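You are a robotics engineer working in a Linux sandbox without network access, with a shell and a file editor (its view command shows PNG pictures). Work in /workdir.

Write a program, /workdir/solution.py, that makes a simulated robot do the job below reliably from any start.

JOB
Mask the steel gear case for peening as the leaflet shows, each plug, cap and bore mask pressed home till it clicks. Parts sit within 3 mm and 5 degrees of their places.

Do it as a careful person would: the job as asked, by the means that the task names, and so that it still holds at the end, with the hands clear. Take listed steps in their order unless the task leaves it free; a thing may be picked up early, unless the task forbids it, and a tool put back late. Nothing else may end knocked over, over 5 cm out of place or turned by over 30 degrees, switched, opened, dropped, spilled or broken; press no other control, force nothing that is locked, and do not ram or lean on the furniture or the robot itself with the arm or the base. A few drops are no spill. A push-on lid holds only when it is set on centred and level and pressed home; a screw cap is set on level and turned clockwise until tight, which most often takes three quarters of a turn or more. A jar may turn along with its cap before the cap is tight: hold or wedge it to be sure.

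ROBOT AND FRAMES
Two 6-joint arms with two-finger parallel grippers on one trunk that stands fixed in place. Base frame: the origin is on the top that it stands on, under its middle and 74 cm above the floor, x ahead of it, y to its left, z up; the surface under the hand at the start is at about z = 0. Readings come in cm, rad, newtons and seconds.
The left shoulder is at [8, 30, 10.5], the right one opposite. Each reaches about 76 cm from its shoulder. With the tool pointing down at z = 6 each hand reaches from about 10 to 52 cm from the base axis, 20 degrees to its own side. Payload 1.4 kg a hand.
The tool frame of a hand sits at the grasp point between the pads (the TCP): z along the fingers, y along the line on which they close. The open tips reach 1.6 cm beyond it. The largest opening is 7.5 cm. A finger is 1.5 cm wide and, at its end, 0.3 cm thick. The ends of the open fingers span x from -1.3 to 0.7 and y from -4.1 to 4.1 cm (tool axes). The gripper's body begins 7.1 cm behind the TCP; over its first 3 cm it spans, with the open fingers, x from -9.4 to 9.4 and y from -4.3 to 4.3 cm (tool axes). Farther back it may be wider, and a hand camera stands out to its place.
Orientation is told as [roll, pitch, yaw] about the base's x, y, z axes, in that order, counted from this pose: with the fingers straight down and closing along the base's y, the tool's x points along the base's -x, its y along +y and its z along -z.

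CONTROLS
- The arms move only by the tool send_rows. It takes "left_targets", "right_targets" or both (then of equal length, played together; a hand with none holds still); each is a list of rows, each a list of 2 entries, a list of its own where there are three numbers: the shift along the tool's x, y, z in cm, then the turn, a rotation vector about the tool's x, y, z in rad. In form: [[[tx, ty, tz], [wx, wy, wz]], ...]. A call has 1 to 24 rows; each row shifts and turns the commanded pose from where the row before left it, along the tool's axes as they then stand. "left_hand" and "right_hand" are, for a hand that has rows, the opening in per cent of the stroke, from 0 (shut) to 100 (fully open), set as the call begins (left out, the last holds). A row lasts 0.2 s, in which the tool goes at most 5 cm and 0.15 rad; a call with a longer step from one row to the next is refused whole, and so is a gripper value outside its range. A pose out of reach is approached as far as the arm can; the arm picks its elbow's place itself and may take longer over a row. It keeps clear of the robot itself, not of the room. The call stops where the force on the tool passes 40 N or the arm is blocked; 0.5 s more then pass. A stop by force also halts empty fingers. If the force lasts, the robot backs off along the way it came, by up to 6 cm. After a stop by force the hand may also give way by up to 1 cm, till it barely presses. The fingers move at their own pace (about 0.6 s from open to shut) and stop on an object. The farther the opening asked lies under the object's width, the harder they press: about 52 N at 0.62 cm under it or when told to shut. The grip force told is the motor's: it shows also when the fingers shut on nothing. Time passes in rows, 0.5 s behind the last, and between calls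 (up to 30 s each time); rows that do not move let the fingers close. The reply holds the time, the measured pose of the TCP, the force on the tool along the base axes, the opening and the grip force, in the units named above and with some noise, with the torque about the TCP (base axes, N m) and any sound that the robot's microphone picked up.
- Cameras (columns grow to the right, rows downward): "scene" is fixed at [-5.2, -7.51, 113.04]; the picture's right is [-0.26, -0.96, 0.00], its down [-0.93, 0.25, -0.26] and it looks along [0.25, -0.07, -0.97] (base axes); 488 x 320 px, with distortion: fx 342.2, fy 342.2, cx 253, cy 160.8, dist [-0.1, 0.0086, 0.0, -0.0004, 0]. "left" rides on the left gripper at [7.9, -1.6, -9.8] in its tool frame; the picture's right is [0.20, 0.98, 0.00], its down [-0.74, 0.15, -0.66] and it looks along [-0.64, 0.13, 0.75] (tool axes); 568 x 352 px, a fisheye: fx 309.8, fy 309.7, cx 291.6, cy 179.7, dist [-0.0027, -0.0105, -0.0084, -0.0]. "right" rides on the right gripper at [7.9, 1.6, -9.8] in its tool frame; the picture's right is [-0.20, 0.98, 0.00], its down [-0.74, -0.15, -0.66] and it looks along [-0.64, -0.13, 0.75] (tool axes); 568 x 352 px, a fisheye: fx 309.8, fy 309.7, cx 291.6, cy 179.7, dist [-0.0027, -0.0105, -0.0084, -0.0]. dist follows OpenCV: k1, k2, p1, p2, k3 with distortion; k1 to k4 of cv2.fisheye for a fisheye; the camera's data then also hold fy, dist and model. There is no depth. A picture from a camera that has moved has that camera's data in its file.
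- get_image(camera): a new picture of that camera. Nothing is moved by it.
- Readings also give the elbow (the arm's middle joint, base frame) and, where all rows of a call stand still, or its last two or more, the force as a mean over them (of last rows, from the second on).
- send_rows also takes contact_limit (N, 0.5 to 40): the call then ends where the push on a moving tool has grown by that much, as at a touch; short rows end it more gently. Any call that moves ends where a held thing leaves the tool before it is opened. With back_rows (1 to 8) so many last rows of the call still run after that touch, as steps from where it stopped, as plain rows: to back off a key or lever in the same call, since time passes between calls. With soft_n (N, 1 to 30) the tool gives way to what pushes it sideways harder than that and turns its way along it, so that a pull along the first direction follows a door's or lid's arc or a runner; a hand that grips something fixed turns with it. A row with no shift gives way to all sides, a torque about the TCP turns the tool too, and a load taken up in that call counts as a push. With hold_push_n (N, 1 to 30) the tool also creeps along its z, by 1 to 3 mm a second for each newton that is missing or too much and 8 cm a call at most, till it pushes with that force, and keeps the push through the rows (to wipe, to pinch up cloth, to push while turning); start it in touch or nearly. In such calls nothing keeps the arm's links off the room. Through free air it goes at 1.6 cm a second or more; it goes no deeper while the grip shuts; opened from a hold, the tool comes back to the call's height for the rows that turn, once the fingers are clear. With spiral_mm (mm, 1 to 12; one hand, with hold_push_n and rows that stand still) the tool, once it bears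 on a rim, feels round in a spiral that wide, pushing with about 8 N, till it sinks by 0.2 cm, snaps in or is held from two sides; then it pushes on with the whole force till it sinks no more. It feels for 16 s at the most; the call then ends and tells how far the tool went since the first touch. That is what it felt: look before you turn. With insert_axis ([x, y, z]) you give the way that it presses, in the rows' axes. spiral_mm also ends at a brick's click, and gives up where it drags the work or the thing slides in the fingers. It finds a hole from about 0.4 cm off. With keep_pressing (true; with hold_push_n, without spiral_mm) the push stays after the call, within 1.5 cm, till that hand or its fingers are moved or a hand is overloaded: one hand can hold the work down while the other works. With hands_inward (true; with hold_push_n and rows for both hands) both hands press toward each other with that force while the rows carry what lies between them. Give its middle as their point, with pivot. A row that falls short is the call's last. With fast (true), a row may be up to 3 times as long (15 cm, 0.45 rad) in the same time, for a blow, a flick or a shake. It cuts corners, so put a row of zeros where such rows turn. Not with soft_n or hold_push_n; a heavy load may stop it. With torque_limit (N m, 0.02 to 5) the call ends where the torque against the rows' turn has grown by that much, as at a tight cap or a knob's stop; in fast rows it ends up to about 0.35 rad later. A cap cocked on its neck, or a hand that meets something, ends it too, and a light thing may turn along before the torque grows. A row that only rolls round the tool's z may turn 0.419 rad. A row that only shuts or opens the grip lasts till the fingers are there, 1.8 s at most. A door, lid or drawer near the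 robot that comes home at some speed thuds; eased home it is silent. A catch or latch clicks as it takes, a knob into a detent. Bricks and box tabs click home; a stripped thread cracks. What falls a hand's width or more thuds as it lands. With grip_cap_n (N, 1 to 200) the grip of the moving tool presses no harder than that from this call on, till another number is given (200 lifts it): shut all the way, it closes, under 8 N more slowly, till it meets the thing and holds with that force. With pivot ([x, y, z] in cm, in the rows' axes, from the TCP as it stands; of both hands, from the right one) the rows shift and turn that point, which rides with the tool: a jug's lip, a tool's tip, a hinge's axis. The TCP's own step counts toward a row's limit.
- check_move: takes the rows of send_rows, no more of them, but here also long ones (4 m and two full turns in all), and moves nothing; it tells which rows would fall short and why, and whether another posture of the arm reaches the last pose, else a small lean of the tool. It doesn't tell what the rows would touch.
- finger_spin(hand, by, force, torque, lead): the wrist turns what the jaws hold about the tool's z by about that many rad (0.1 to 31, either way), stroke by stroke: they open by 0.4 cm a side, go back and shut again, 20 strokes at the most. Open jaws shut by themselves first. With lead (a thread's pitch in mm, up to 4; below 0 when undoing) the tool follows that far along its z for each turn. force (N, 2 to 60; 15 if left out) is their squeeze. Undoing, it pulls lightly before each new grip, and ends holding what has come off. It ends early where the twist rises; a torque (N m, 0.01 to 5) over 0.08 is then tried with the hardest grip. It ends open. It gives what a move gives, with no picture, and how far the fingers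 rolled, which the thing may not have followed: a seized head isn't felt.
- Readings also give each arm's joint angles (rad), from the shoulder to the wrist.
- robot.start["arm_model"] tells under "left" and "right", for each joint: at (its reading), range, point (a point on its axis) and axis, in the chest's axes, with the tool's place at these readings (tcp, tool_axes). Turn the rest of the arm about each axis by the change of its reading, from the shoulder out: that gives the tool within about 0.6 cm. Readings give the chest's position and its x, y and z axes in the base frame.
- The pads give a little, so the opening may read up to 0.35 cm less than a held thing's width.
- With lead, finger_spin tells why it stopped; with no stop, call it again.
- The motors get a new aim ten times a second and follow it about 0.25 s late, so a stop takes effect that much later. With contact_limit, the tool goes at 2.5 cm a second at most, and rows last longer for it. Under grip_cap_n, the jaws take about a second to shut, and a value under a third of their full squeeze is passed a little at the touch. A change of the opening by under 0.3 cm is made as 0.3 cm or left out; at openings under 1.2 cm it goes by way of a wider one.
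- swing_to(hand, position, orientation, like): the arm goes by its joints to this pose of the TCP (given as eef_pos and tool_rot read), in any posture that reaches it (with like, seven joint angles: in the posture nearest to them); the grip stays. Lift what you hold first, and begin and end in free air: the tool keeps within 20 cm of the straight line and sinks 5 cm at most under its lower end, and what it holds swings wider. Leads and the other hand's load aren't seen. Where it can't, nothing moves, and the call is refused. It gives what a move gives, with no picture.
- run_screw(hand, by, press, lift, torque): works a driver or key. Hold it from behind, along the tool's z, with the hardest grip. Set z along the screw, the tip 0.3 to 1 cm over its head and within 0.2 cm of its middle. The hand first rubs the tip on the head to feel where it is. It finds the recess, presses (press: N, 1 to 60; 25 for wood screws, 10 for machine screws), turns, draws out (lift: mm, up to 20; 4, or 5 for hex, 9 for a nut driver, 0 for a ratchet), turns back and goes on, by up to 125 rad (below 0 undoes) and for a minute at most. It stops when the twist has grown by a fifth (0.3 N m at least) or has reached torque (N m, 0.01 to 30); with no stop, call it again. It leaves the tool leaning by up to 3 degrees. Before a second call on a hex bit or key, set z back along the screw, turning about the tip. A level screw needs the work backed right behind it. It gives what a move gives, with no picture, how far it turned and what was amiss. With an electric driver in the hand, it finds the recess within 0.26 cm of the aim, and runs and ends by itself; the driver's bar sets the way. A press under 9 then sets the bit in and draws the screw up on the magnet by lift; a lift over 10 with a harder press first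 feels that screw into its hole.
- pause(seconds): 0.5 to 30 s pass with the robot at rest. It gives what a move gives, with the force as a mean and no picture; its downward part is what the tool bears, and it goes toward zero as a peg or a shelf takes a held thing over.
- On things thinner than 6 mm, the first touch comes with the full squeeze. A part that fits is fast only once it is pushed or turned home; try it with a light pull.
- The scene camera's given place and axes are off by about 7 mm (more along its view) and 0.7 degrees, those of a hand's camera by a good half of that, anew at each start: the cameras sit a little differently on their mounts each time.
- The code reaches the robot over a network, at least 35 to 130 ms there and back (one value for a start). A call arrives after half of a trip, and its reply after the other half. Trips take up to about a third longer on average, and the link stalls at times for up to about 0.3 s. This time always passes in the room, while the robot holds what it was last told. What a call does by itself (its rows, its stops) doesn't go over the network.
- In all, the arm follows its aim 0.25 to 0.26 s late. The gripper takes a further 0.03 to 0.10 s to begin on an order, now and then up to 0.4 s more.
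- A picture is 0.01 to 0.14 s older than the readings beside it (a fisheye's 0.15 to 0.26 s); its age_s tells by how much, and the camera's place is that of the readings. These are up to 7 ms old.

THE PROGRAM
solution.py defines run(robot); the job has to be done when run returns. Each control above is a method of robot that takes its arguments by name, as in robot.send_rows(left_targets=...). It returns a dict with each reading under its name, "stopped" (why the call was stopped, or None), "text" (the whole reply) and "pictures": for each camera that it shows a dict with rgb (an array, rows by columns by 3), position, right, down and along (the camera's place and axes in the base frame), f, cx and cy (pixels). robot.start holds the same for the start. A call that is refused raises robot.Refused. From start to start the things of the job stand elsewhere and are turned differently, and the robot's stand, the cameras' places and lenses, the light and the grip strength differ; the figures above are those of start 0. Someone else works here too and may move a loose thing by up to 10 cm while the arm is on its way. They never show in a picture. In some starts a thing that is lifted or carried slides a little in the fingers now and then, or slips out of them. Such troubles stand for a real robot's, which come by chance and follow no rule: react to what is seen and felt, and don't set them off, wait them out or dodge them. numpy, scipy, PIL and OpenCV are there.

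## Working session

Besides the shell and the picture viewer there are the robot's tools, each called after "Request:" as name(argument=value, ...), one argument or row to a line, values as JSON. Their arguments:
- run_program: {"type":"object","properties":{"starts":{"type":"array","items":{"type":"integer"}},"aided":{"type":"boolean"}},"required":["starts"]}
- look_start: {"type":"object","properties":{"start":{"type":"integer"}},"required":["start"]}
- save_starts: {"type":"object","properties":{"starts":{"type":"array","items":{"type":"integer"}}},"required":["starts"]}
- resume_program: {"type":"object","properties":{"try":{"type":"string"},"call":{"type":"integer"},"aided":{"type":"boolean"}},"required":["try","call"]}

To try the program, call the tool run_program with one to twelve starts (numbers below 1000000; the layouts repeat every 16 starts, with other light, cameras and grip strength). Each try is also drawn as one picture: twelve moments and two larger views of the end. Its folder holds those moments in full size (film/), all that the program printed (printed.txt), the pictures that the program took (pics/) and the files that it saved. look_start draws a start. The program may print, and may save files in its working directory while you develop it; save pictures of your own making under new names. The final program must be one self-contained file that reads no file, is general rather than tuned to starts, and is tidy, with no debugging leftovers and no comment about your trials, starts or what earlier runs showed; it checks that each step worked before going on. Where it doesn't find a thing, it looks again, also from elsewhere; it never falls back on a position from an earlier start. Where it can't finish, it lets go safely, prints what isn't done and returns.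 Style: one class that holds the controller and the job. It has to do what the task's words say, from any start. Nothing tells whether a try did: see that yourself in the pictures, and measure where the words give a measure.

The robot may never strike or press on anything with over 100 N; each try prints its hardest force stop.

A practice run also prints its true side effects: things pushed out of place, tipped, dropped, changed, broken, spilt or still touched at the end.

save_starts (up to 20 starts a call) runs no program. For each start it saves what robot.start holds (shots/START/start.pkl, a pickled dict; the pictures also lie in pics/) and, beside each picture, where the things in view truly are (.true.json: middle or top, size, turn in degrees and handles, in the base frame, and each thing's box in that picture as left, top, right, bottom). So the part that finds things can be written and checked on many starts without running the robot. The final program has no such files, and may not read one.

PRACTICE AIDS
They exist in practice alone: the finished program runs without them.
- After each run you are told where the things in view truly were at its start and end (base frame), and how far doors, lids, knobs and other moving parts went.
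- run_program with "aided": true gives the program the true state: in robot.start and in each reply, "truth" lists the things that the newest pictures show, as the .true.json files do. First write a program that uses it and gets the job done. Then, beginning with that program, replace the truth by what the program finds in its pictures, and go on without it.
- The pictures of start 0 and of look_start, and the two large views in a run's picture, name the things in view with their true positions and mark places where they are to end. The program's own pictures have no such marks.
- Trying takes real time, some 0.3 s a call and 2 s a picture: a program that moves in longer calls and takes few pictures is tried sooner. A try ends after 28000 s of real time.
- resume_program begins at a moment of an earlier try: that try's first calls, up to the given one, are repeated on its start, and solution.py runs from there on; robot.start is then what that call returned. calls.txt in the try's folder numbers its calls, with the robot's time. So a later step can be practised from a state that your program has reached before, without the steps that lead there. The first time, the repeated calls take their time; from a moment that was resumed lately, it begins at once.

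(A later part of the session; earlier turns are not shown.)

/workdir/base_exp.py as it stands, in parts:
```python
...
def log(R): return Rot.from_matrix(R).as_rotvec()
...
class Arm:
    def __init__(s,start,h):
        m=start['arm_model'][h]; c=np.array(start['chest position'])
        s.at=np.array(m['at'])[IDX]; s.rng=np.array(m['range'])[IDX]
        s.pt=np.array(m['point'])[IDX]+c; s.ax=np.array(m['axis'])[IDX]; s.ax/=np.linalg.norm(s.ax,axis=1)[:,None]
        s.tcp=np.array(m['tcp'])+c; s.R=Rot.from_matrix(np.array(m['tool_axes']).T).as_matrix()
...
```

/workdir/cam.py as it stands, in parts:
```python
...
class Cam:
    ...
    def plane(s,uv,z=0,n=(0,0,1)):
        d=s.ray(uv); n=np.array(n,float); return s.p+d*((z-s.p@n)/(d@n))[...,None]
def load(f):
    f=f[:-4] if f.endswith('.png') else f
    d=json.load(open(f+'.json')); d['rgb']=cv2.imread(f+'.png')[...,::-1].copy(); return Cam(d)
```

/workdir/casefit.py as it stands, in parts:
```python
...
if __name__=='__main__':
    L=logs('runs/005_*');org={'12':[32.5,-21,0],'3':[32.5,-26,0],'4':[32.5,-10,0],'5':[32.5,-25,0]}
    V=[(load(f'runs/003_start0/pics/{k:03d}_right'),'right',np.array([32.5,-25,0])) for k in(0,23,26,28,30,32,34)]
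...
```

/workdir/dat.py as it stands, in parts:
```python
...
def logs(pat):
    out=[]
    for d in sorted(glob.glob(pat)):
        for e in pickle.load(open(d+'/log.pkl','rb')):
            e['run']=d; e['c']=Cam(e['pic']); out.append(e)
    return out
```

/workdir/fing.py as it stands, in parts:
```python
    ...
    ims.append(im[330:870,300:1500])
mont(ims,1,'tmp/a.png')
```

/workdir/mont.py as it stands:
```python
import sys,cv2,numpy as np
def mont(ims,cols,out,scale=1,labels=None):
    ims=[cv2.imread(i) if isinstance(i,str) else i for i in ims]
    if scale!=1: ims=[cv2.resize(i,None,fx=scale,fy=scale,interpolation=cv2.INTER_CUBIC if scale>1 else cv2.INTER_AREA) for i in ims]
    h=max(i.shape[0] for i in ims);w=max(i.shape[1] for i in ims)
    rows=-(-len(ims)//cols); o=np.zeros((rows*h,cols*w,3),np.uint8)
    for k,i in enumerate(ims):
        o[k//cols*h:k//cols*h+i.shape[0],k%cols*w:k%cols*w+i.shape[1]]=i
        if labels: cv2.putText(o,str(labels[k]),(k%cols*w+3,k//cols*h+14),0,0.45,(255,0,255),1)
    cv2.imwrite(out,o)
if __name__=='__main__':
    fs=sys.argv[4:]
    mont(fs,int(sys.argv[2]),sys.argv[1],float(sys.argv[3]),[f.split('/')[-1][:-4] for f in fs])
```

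```bash
mkdir -p /workdir/src; cd /workdir; cat > src/a_geom.py <<'E'
"""Masks the steel gear case for peening, in the order of the leaflet.

Lengths are in cm, angles in rad. A pose is a 4 x 4 matrix. A part's own frame has its
origin in the middle of the end that goes in first, and its z axis toward its head.
"""
from itertools import product
from types import SimpleNamespace

import cv2
import numpy as np
from scipy.ndimage import map_coordinates
from scipy.spatial.transform import Rotation

# ---------------------------------------------------------------- the robot

SIDE = {"left": 1, "right": -1}
OTHER = {"left": "right", "right": "left"}
DOWN = np.diag([-1.0, 1.0, -1.0])
UP = np.array([0.0, 0.0, 1.0])
STROKE = 7.5
JOINT_LOW = np.array([-2.4, -1.53, 0.5, -1.53, -1.53, -2.05])
JOINT_HIGH = np.array([2.4, 2.05, 3.0, 1.53, 1.53, 2.05])
# The outline of a finger as its hand's camera sees it: x, way out from the pad, z.
FINGER_OUTLINE = np.array([[-3.496, 0.03, -2.603], [-1.46, -0.105, -0.353], [-0.203, -0.115, 1.007],
                           [0.788, -0.108, 1.026], [0.87, 0.129, 1.002], [0.867, 0.601, -1.639],
                           [0.865, 1.797, -4.5]])
TIP = 1.3


def turn(vector):
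    return Rotation.from_rotvec(vector).as_matrix()


def unit(vector):
    vector = np.asarray(vector, float)
    return vector / (np.linalg.norm(vector, axis=-1, keepdims=True) + 1e-12)


def pose(position=(0, 0, 0), axes=np.eye(3)):
    position, axes = np.asarray(position, float), np.asarray(axes, float)
    result = np.zeros(np.broadcast_shapes(position.shape[:-1], axes.shape[:-2]) + (4, 4))
    result[..., :3, :3], result[..., :3, 3], result[..., 3, 3] = axes, position, 1
    return result


def axes_from(z, x):
    """Right-handed axes with this z and with x as near as can be to the one given."""
    z = unit(z)
    y = unit(np.cross(z, x))
    return np.stack([np.cross(y, z), y, z], -1)


def nudge(step):
    return pose(step[..., :3], turn(step[..., 3:]))


def step_between(start, end):
    """The shift and turn, in the axes of start, that lead from start to end."""
    change = np.linalg.inv(start) @ end
    return np.concatenate([change[..., :3, 3], Rotation.from_matrix(change[..., :3, :3]).as_rotvec()], -1)


def shifted(start, shift):
    return pose(shift) @ start


def carry(frame, points):
    return np.asarray(points, float) @ np.swapaxes(frame[..., :3, :3], -1, -2) + frame[..., None, :3, 3]


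def arm_shape(side, joints):
    """The tool's pose, and the places of shoulder, elbow and wrist, at these joint angles."""
    swing, shoulder, elbow, pitch, sway, roll = np.moveaxis(joints, -1, 0)
    zero = np.zeros_like(swing)
    out = np.stack([np.cos(swing), np.sin(swing), zero], -1)
    across = np.stack([-np.sin(swing), np.cos(swing), zero], -1)

    def link(angle):
        return out * np.sin(angle)[..., None] + UP * np.cos(angle)[..., None]

    total = shoulder + elbow + pitch
    at_shoulder = np.array([6.0, 30.0 * side, 10.49]) + 2 * out
    at_elbow = at_shoulder + 26.4 * link(shoulder)
    at_wrist = at_elbow + 25.224 * link(shoulder + elbow - 0.2402)
    z = link(total) * np.cos(sway)[..., None] + across * np.sin(sway)[..., None]
    plain = link(total + np.pi / 2)
    x = plain * np.cos(roll)[..., None] + np.cross(z, plain) * np.sin(roll)[..., None]
    tcp = at_wrist + 7.4 * link(total) + 16.63 * z + 4.4 * x
    return pose(tcp, np.stack([x, np.cross(z, x), z], -1)), at_shoulder, at_elbow, at_wrist


def joints_for(side, tool):
    """The joint angles for a tool pose; out of reach, the elbow's angle comes out below zero."""
    x, z = tool[..., :3, 0], tool[..., :3, 2]
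    hub = tool[..., :3, 3] - 16.63 * z - 4.4 * x - [6.0, 30.0 * side, 10.49]
    swing = np.arctan2(hub[..., 1], hub[..., 0])
    cos, sin = np.cos(swing), np.sin(swing)
    lean = np.arctan2(z[..., 0] * cos + z[..., 1] * sin, -z[..., 2])
    out = np.hypot(hub[..., 0], hub[..., 1]) - 2 - 7.4 * np.sin(lean)
    high = hub[..., 2] + 7.4 * np.cos(lean)
    fold = (out ** 2 + high ** 2 - 26.4 ** 2 - 25.224 ** 2) / (2 * 26.4 * 25.224)
    bend = np.arccos(np.clip(fold, -1, 1))
    shoulder = np.arctan2(out, high) - np.arctan2(25.224 * np.sin(bend), 26.4 + 25.224 * np.cos(bend))
    elbow = np.where(fold > 1, 1 - fold, bend + 0.2402)
    sway = np.arcsin(np.clip(z[..., 1] * cos - z[..., 0] * sin, -1, 1))
    plain = -np.stack([np.cos(lean) * cos, np.cos(lean) * sin, np.sin(lean)], -1)
    roll = np.arctan2((np.cross(plain, x) * z).sum(-1), (plain * x).sum(-1))
    return np.stack([swing, shoulder, elbow, np.pi - lean - shoulder - elbow, sway, roll], -1)


def joint_room(side, tool):
    """How far the joint nearest to a stop is from it; below zero where the pose is out of reach."""
    joints = joints_for(side, tool)
    return np.minimum(joints - JOINT_LOW, JOINT_HIGH - joints).min(-1)


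def joint_error(side, joints, errors):
    """By how much the joints truly stand beyond their readings: offsets, and sag under the hand's weight."""
    tool, shoulder, elbow, wrist = arm_shape(side, joints)
    weight = tool[..., :3, 3] - 8 * tool[..., :3, 2] - 4 * tool[..., :3, 0]
    out = np.stack([np.cos(joints[..., 0]), np.sin(joints[..., 0]), 0 * joints[..., 0]], -1)
    levers = [((weight - joint) * out).sum(-1) for joint in (shoulder, elbow, wrist)]
    levers.append(-8.6 * np.sin(joints[..., 4]))
    result = errors[..., :6] + 0 * joints
    result[..., 1:5] += errors[..., 6:10] * np.stack(levers, -1) / 30
    return result


E
cat > src/b_things.py <<'E'
# ---------------------------------------------------------------- the case and the parts

BOSS_TOP = 3.0
PLATE = (8.4, 13.6, 1.5)
# By the kind of part that goes there: radius of the boss, radius and height of its hole or pin.
BOSSES = {"green": (3.89, 2.94, 3.0), "orange": (3.09, 2.14, 3.0), "red": (1.04, 0.34, 3.0),
          "yellow": (1.34, 0.64, 3.0), "blue": (1.1, 0.3, 5.0), "white": (1.0, 0.4, 4.1)}
HALF_OF_SEATS = [("blue", 6.4, 11.0), ("red", 6.4, 6.6), ("red", 6.4, 2.2), ("yellow", 6.4, -2.2),
                 ("red", 6.4, -6.6), ("blue", 6.4, -11.0), ("white", 2.1, -11.6), ("yellow", 2.1, 11.6)]
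SEATS = [("green", 0.0, 4.5), ("orange", 0.0, -5.4)] + [
    (kind, sign * x, sign * y) for kind, x, y in HALF_OF_SEATS for sign in (1, -1)]
# Each part is a stack of round pieces, each given by (height, radius) at the corners of its profile.
SHAPES = {
    "green": [[(0, 2.75), (0.3, 2.9), (1.0, 2.9)], [(1.0, 3.5), (1.3, 3.5)], [(1.3, 1.0), (3.2, 1.0), (3.4, 0.9)]],
    "orange": [[(0, 1.95), (0.3, 2.1), (1.0, 2.1)], [(1.0, 2.7), (1.3, 2.7)], [(1.3, 1.0), (3.2, 1.0), (3.4, 0.9)]],
    "red": [[(0, 0.2), (0.3, 0.3), (1.0, 0.3)], [(1.0, 0.8), (1.25, 0.8)], [(1.25, 0.6), (2.7, 0.6), (2.8, 0.5)]],
    "yellow": [[(0, 0.5), (0.3, 0.6), (1.0, 0.6)], [(1.0, 1.1), (1.25, 1.1)], [(1.25, 0.7), (2.7, 0.7), (2.8, 0.6)]],
    "blue": [[(0, 0.7), (2.4, 0.7), (2.6, 0.55)]],
    "white": [[(0, 0.8), (1.6, 0.8), (1.8, 0.65)]],
}


def ring(count):
    angle = np.arange(count) * 2 * np.pi / count
    return np.stack([np.cos(angle), np.sin(angle), 0 * angle], -1)


def case_edges(filled=()):
    """Points on the sharp edges of the case, with the way each edge runs, less those that parts cover."""
    points, ways = [], []
    for index, (kind, x, y) in enumerate(SEATS):
        outer, inner, top = BOSSES[kind]
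        for radius, height in [(outer, BOSS_TOP)] + ([] if index in filled else [(inner, top)]):
            circle = ring(int(10 + 12 * radius))
            points.append(circle * radius + [x, y, height])
            ways.append(np.cross(UP, circle))
    for sign, axis in product((1, -1), (0, 1)):
        run = np.arange(2.4 - PLATE[1 - axis], PLATE[1 - axis] - 2.3, 0.7)
        way = np.eye(3)[1 - axis]
        points.append(run[:, None] * way + np.eye(3)[axis] * sign * PLATE[axis] + UP * PLATE[2])
        ways.append(np.tile(way, (len(run), 1)))
    return np.vstack(points), np.vstack(ways)


def finger_edges(gap):
    """Points on the outline of both fingers in the tool's frame, running clockwise as the camera sees them."""
    points, ways = [], []
    for start, end, count in zip(FINGER_OUTLINE, FINGER_OUTLINE[1:], (12, 10, 6, 2, 12, 12)):
        share = (np.arange(count) + 0.5) / count * 0.84 + 0.08
        points.append(start + share[:, None] * (end - start) + [0, gap / 2, 0])
        ways.append(np.tile(unit(end - start), (count, 1)))
    points, ways = np.vstack(points), np.vstack(ways)
    return np.vstack([points, points * [1, -1, 1]]), np.vstack([ways, ways * [-1, 1, -1]])


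E
cat > src/c_vision.py <<'E'
# ---------------------------------------------------------------- pictures

def make_view(picture):
    axes = Rotation.from_matrix(np.array([picture[name] for name in ("right", "down", "along")], float).T)
    return SimpleNamespace(rgb=np.asarray(picture["rgb"]), told=pose(picture["position"], axes.as_matrix()),
                           focal=np.array([picture["f"], picture.get("fy", picture["f"])], float),
                           centre=np.array([picture["cx"], picture["cy"]], float),
                           dist=np.array(picture.get("dist", np.zeros(5)), float),
                           fisheye=picture.get("model") == "fisheye")


def lens_gain(view, square):
    k = view.dist
    if view.fisheye:
        return 1 + square * (k[0] + square * (k[1] + square * (k[2] + square * k[3])))
    return 1 + square * (k[0] + square * (k[1] + square * k[4]))


def pixels(view, points):
    """Where points, given in the camera's frame, show in its picture."""
    off = np.hypot(points[..., 0], points[..., 1]) + 1e-9
    if view.fisheye:
        spread = np.minimum(np.arctan2(off, points[..., 2]), 1.25)
    else:
        spread = np.minimum(off / np.maximum(points[..., 2], 1e-3), 1.5)
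    return points[..., :2] * (spread * lens_gain(view, spread ** 2) / off)[..., None] * view.focal + view.centre


def project(view, points):
    return pixels(view, (np.asarray(points, float) - view.pose[:3, 3]) @ view.pose[:3, :3])


def rays(view, spots):
    """The directions, in the base frame, in which these pixels look."""
    flat = (np.asarray(spots, float) - view.centre) / view.focal
    seen = np.linalg.norm(flat, axis=-1, keepdims=True) + 1e-9
    spread = seen
    for _ in range(8):
        spread = np.minimum(seen / lens_gain(view, spread ** 2), 1.3)
    angle = spread if view.fisheye else np.arctan(spread)
    return np.concatenate([flat / seen * np.sin(angle), np.cos(angle)], -1) @ view.pose[:3, :3].T


def on_level(view, spots, height):
    """Where the rays of these pixels meet a level plane."""
    way = rays(view, spots)
    return view.pose[:3, 3] + way * ((height - view.pose[2, 3]) / np.minimum(way[..., 2], -1e-3))[..., None]


def inside(view, spots, border=0):
    size = np.array(view.rgb.shape[1::-1])
    return ((spots >= border) & (spots <= size - 1 - border)).all(-1)


def sample(image, spots):
    if image.ndim == 3:
        return np.stack([sample(image[..., channel], spots) for channel in range(image.shape[2])], -1)
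    return map_coordinates(image, [spots[..., 1], spots[..., 0]], output=np.float32, order=1, mode="nearest")


def fill_hull(mask, spots, value=1):
    hull = cv2.convexHull(np.round(np.clip(spots, -2000, 2000) * 8).astype(np.int32))
    cv2.fillConvexPoly(mask, hull, value, shift=3)


def grown(mask, by):
    return cv2.dilate(mask.astype(np.uint8), cv2.getStructuringElement(cv2.MORPH_ELLIPSE, (2 * by + 1,) * 2))


def slopes(view, blur):
    grey = cv2.GaussianBlur(np.sqrt(view.rgb.mean(2, dtype=np.float32) + 5), (0, 0), blur)
    return np.dstack([cv2.Sobel(grey, cv2.CV_32F, 1, 0), cv2.Sobel(grey, cv2.CV_32F, 0, 1)]) / 8


def edge_pixels(view, seen, points, ways):
    """Pixels and unit normals of a thing's edge points, for its pose in the camera's frame."""
    spots = pixels(view, carry(seen, points))
    along = unit(pixels(view, carry(seen, points + 0.01 * ways)) - spots)
    return spots, np.stack([along[:, 1], -along[:, 0]], -1)


def edge_match(slope, spots, normals, cap):
    """How much better the picture's edges run along the expected ones than across them, for each point."""
    column = np.clip(np.round(spots[..., 0]).astype(int), 0, slope.shape[1] - 1)
    row = np.clip(np.round(spots[..., 1]).astype(int), 0, slope.shape[0] - 1)
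    right, down = slope[row, column, 0], slope[row, column, 1]
    return (np.minimum(np.abs(right * normals[:, 0] + down * normals[:, 1]), cap)
            - np.minimum(np.abs(right * normals[:, 1] - down * normals[:, 0]), cap))


def fit_edges(view, seen, edges, strength, reaches, stiffness, expected=None):
    """Moves a thing's pose in the camera's frame till its edges lie on those of the picture.

    edges(pose) gives its edge points and their ways, strength(spots, normals, reach) how much of an edge
    shows at pixels along each normal (1 is a clear one). Stiffness holds the pose near the expected one.
    """
    expected = seen if expected is None else expected
    nudges = nudge(np.eye(6) * 1e-4)
    for reach in reaches:
        points, ways = edges(seen)
        spots, normals = edge_pixels(view, seen, points, ways)
        keep = inside(view, spots, 4)
        points, spots, normals = points[keep], spots[keep], normals[keep]
        if len(points) < 8:
            return None
        offsets = np.arange(-reach, reach + 0.01, 0.5)
        shown = strength(spots[:, None] + normals[:, None] * offsets[:, None], normals[:, None], reach)
        best = (shown * (1 - 0.3 * (offsets / reach) ** 2)).argmax(1)
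        middle, rows = np.clip(best, 1, len(offsets) - 2), np.arange(len(best))
        before, peak, after = (shown[rows, middle + k] for k in (-1, 0, 1))
        off = offsets[middle] + np.clip(0.25 * (before - after) / np.minimum(before - 2 * peak + after, -1e-6),
                                        -0.5, 0.5)
        trust = np.where((best == middle) & (peak > 0.2), np.minimum(peak, 1), 0)
        goal = spots + normals * off[:, None]
        for _ in range(4):
            spots = pixels(view, carry(seen, points))
            miss = ((goal - spots) * normals).sum(1)
            rates = ((pixels(view, carry(seen @ nudges, points)) - spots) * normals).sum(-1).T / 1e-4
            weight = trust / (1 + (miss / (0.25 * reach)) ** 2) / (0.4 * reach) ** 2
            firmness, pull = rates.T @ (rates * weight[:, None]), rates.T @ (miss * weight)
            step = np.linalg.solve(firmness + stiffness, pull + stiffness @ step_between(seen, expected))
            seen = seen @ nudge(step)
    hits = (trust > 0) & (np.abs(miss) < 0.9)
    return SimpleNamespace(seen=seen, firmness=firmness, pull=pull - firmness @ step, hits=int(hits.sum()),
                           share=hits.sum() / max(1, (shown.max(1) >= 0).sum()))


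def outline(view, seen, shape):
    """The points of a round part that make its silhouette, running clockwise in the picture."""
    circle, hulls = ring(36), []
    for piece in shape:
        corners = np.vstack([circle * radius + UP * height for height, radius in piece])
        spots = pixels(view, carry(seen, corners))
        order = cv2.convexHull(spots.astype(np.float32), returnPoints=False).ravel()
        hulls.append((corners[order], spots[order]))
    points, ways = [], []
    for corners, spots in hulls:
        corners, spots = np.vstack([corners, corners[:1]]), np.vstack([spots, spots[:1]])
        run = np.r_[0, np.cumsum(np.linalg.norm(np.diff(spots, axis=0), axis=1))]
        marks = np.linspace(0, run[-1], int(np.clip(run[-1] / 2, 8, 110)), endpoint=False)
        piece = np.clip(np.searchsorted(run, marks, side="right") - 1, 0, len(run) - 2)
        way = corners[piece + 1] - corners[piece]
        here = corners[piece] + way * ((marks - run[piece]) / (np.diff(run)[piece] + 1e-9))[:, None]
        at, free = pixels(view, carry(seen, here)), np.ones(len(here), bool)
        for others, hull in hulls:
            if len(others) != len(corners) - 1 or not np.array_equal(others, corners[:-1]):
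                side = unit(np.roll(hull, -1, 0) - hull)
                free &= (((at[:, None] - hull) * side[:, ::-1] * [1, -1]).sum(-1)).max(1) > 1.0
        points.append(here[free])
        ways.append(unit(way[free]))
    return np.vstack(points), np.vstack(ways)


def silhouette(view, place, shape, mask, corner=(0, 0)):
    circle = ring(16)
    for piece in shape:
        corners = np.vstack([circle * radius + UP * height for height, radius in piece])
        fill_hull(mask, project(view, carry(place, corners)) - corner)
    return mask


def ramp(values, zero, one):
    return np.clip((values - zero) / (one - zero), 0, 1)


def add_colours(view):
    """Says for each pixel how much it looks like each kind of part, with the bench's wood as the measure."""
    rgb = cv2.GaussianBlur(view.rgb.astype(np.float32), (0, 0), 0.6) + 1
    hue, depth, light = np.moveaxis(cv2.cvtColor(rgb[::4, ::4] / 256, cv2.COLOR_RGB2HSV), -1, 0)
    wooden = (hue > 22) & (hue < 42) & (depth > 0.3) & (depth < 0.68) & (light > 0.3) & (light < 0.98)
    if wooden.sum() > 200:
        wood = np.median(rgb[::4, ::4][wooden] / rgb[::4, ::4, 1][wooden][:, None], 0)
        rgb *= (np.array([1.26, 1.0, 0.71]) / wood).astype(np.float32)
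    hue, depth, light = np.moveaxis(cv2.cvtColor(rgb / 256, cv2.COLOR_RGB2HSV), -1, 0)
    hue = (hue + 60) % 360 - 60
    lit = ramp(light, 0.08, 0.16)
    view.depth, view.light = depth, light
    view.like = {
        "red": ramp(hue, 19, 14) * ramp(hue, -40, -20) * ramp(depth, 0.45, 0.62) * lit,
        "orange": ramp(hue, 12, 17) * ramp(hue, 32, 28) * ramp(depth, 0.62, 0.76) * lit,
        "yellow": ramp(hue, 33, 38) * ramp(hue, 70, 60) * ramp(depth, 0.52, 0.7) * lit,
        "green": ramp(hue, 75, 100) * ramp(hue, 180, 160) * ramp(depth, 0.2, 0.38) * lit,
        "blue": ramp(hue, 190, 205) * ramp(hue, 260, 240) * ramp(depth, 0.25, 0.45) * ramp(light, 0.05, 0.12),
        "white": ramp(depth, 0.38, 0.26) * ramp(light, 0.2, 0.3),
    }
    view.wood = ramp(hue, 20, 25) * ramp(hue, 44, 39) * ramp(depth, 0.22, 0.3) * ramp(light, 0.16, 0.24)


def part_strength(view, kind, hidden):
    """Edge strength for a part: a change of colour, with the part's own colour on the inner side only."""
    image = cv2.GaussianBlur(np.sqrt(view.rgb.astype(np.float32) + 5), (0, 0), 0.6)

    def strength(spots, normals, reach):
        change = np.linalg.norm(sample(image, spots + 0.5 * normals) - sample(image, spots - 0.5 * normals), axis=-1)
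        inner, outer = sample(view.like[kind], spots - 2 * normals), sample(view.like[kind], spots + 2.5 * normals)
        gate = ramp(inner, 0.1, 0.4) * (ramp(outer, 0.95, 0.6) if kind != "white" else 1)
        covered = sample(hidden, spots[:, spots.shape[1] // 2]) > 0.5
        return np.where(covered[:, None], -1, change * gate / 0.8)

    return strength


E
cat src/a_geom.py src/b_things.py src/c_vision.py > core.py; cat > prof.py <<'E'
from core import *
import pickle,glob
from mont import mont
from scipy.optimize import least_squares
np.set_printoptions(precision=3,suppress=True,linewidth=170)
L=[e for d in sorted(glob.glob('runs/005_*')) for e in pickle.load(open(d+'/log.pkl','rb'))]
KIND=dict(red='red',yellow='yellow',blue='blue',white='white',large='green',small='orange')
def init(v,kind):
    n,lab,st,cen=cv2.connectedComponentsWithStats((v.like[kind]>0.5).astype(np.uint8))
    k=min([i for i in range(1,n) if 250<st[i,4]<20000],key=lambda i:np.linalg.norm(cen[i]-[292,105]));m=(lab==k)
    Ln=SHAPES[kind][-1][-1][0];best=(0,)
    tilt={'red':97,'yellow':103,'blue':90}.get(kind,0);h={'red':.72,'yellow':1.,'blue':.7,'white':.9}.get(kind,1.7)
    for hh in(h-.6,h,h+1.6):
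      for a in np.radians(np.arange(0,360 if tilt else 1,10)):
        t=np.radians(tilt);z=np.array([np.sin(t)*np.cos(a),np.sin(t)*np.sin(a),np.cos(t)])
        P=pose(on_level(v,cen[k],hh)-z*Ln/2,axes_from(z,[.3,.2,1]))
        s=silhouette(v,P,SHAPES[kind],np.zeros(m.shape,np.uint8));d=cen[k]-np.argwhere(s).mean(0)[::-1]
        P=shifted(P,on_level(v,cen[k]+d,hh)-on_level(v,cen[k],hh));s=silhouette(v,P,SHAPES[kind],np.zeros(m.shape,np.uint8))>0
        iou=(s&m).sum()/(s|m).sum()
        if iou>best[0]:best=(iou,P)
    return best
ims=[];G={}
for i,e in enumerate(L):
    if e['tag'] not in KIND: continue
    kind=KIND[e['tag']];v=make_view(e['pic']);v.pose=v.told;add_colours(v)
    try: iou,P=init(v,kind)
    except ValueError: print(i,kind,'none');continue
    S=part_strength(v,kind,np.zeros(v.rgb.shape[:2],np.uint8))
    f=fit_edges(v,np.linalg.inv(v.pose)@P,lambda s:outline(v,s,SHAPES[kind]),S,[5,4,3,2,2],np.diag(1/np.array([1,1,1,.1,.1,.01])**2))
    G.setdefault(kind,[]).append([v,f.seen,S,f.share])
def mk(kind,x):
    if kind in('red','yellow'): return [[(0,x[0]),(x[1],x[2]),(x[3],x[2])],[(x[3],SHAPES[kind][1][0][1]),(x[4],SHAPES[kind][1][0][1])],[(x[4],x[5]),(2.8-x[6],x[5]),(2.8,x[5]-x[6])]]
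    if kind in('blue','white'): H=SHAPES[kind][0][-1][0];return [[(0,x[0]),(H-x[1],x[0]),(H,x[0]-x[2])]]
X0=dict(red=[.2,.3,.3,1,1.25,.6,.1],yellow=[.5,.3,.6,1,1.25,.7,.1],blue=[.7,.2,.15])
for kind,x in X0.items():
    x=np.array(x,float);g=[a for a in G[kind] if a[3]>0.5]
    for it in range(3):
        goals=[]
        for a in g:
            v,seen,S,_=a;a[1]=seen=fit_edges(v,seen,lambda s:outline(v,s,mk(kind,x)),S,[2,2],np.diag(1/np.array([1,1,1,.1,.1,.01])**2)).seen
            sp,n=edge_pixels(v,seen,*outline(v,seen,mk(kind,x)));o=np.arange(-2.5,2.51,.1);sh=S(sp[:,None]+n[:,None]*o[:,None],n[:,None],2)
            goals.append((sp+n*o[sh.argmax(1)][:,None])[sh.max(1)>.5])
        def res(z):
            out=[];sh=mk(kind,z[:len(x)]);c=ring(48)
            for j,(a,q) in enumerate(zip(g,goals)):
                d=z[len(x)+5*j:][:5];seen=a[1]@nudge(np.r_[d,0]);sd=[]
                for pc in sh:
                    s=pixels(a[0],carry(seen,np.vstack([c*r+UP*h for h,r in pc])));hl=s[cv2.convexHull(s.astype(np.float32),returnPoints=False).ravel()]
                    t=unit(np.roll(hl,-1,0)-hl);sd.append((((q[:,None]-hl)*t[:,::-1]*[1,-1]).sum(-1)).max(1))
                out+=[np.min(sd,0),d*[.5,.5,.5,20,20]]
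            return np.concatenate(out)
        r=least_squares(res,np.r_[x,np.zeros(5*len(g))],loss='cauchy',f_scale=.5,diff_step=None,max_nfev=12);x=r.x[:len(x)]
        print(kind,len(g),x,np.median(np.abs(r.fun)))
    SHAPES[kind]=mk(kind,x)
for kind,g in G.items():
    for v,seen,S,sh in g[:5]:
        sp,n=edge_pixels(v,seen,*outline(v,seen,SHAPES[kind]));c=sp.mean(0).astype(int);R=75 if kind in('green','orange') else 38;k=228/(2*R)
        M=np.array([[k,0,-k*(c[0]-R)],[0,k,-k*(c[1]-R)]]);im=cv2.warpAffine(v.rgb[...,::-1],M,(228,228),flags=cv2.INTER_CUBIC)
        for u in sp@M[:,:2].T+M[:,2]: cv2.circle(im,tuple(np.round(u*8).astype(int)),6,(255,255,255),-1,cv2.LINE_AA,3)
        ims.append(im)
mont(ims,7,'tmp/a.png')
E
time python3 prof.py
```

```text
red 8 [0.232 0.351 0.332 0.977 1.173 0.604 0.107] 0.1676723981721273
red 8 [0.232 0.333 0.327 0.983 1.183 0.603 0.102] 0.1631149931017628
red 8 [0.23  0.337 0.327 0.987 1.177 0.603 0.106] 0.16608763338975474
yellow 5 [0.517 0.357 0.601 1.    1.196 0.745 0.082] 0.2414587218387947
yellow 5 [0.514 0.304 0.598 1.018 1.195 0.744 0.084] 0.23074245889709066
yellow 5 [0.519 0.32  0.602 1.026 1.186 0.745 0.075] 0.2221671230319059
blue 7 [0.676 0.131 0.133] 0.25962497876781737
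blue 7 [0.674 0.142 0.129] 0.2402283533165277
blue 7 [0.671 0.138 0.136] 0.26082060893116
real	0m12.034s
user	0m17.814s
sys	0m0.396s
```

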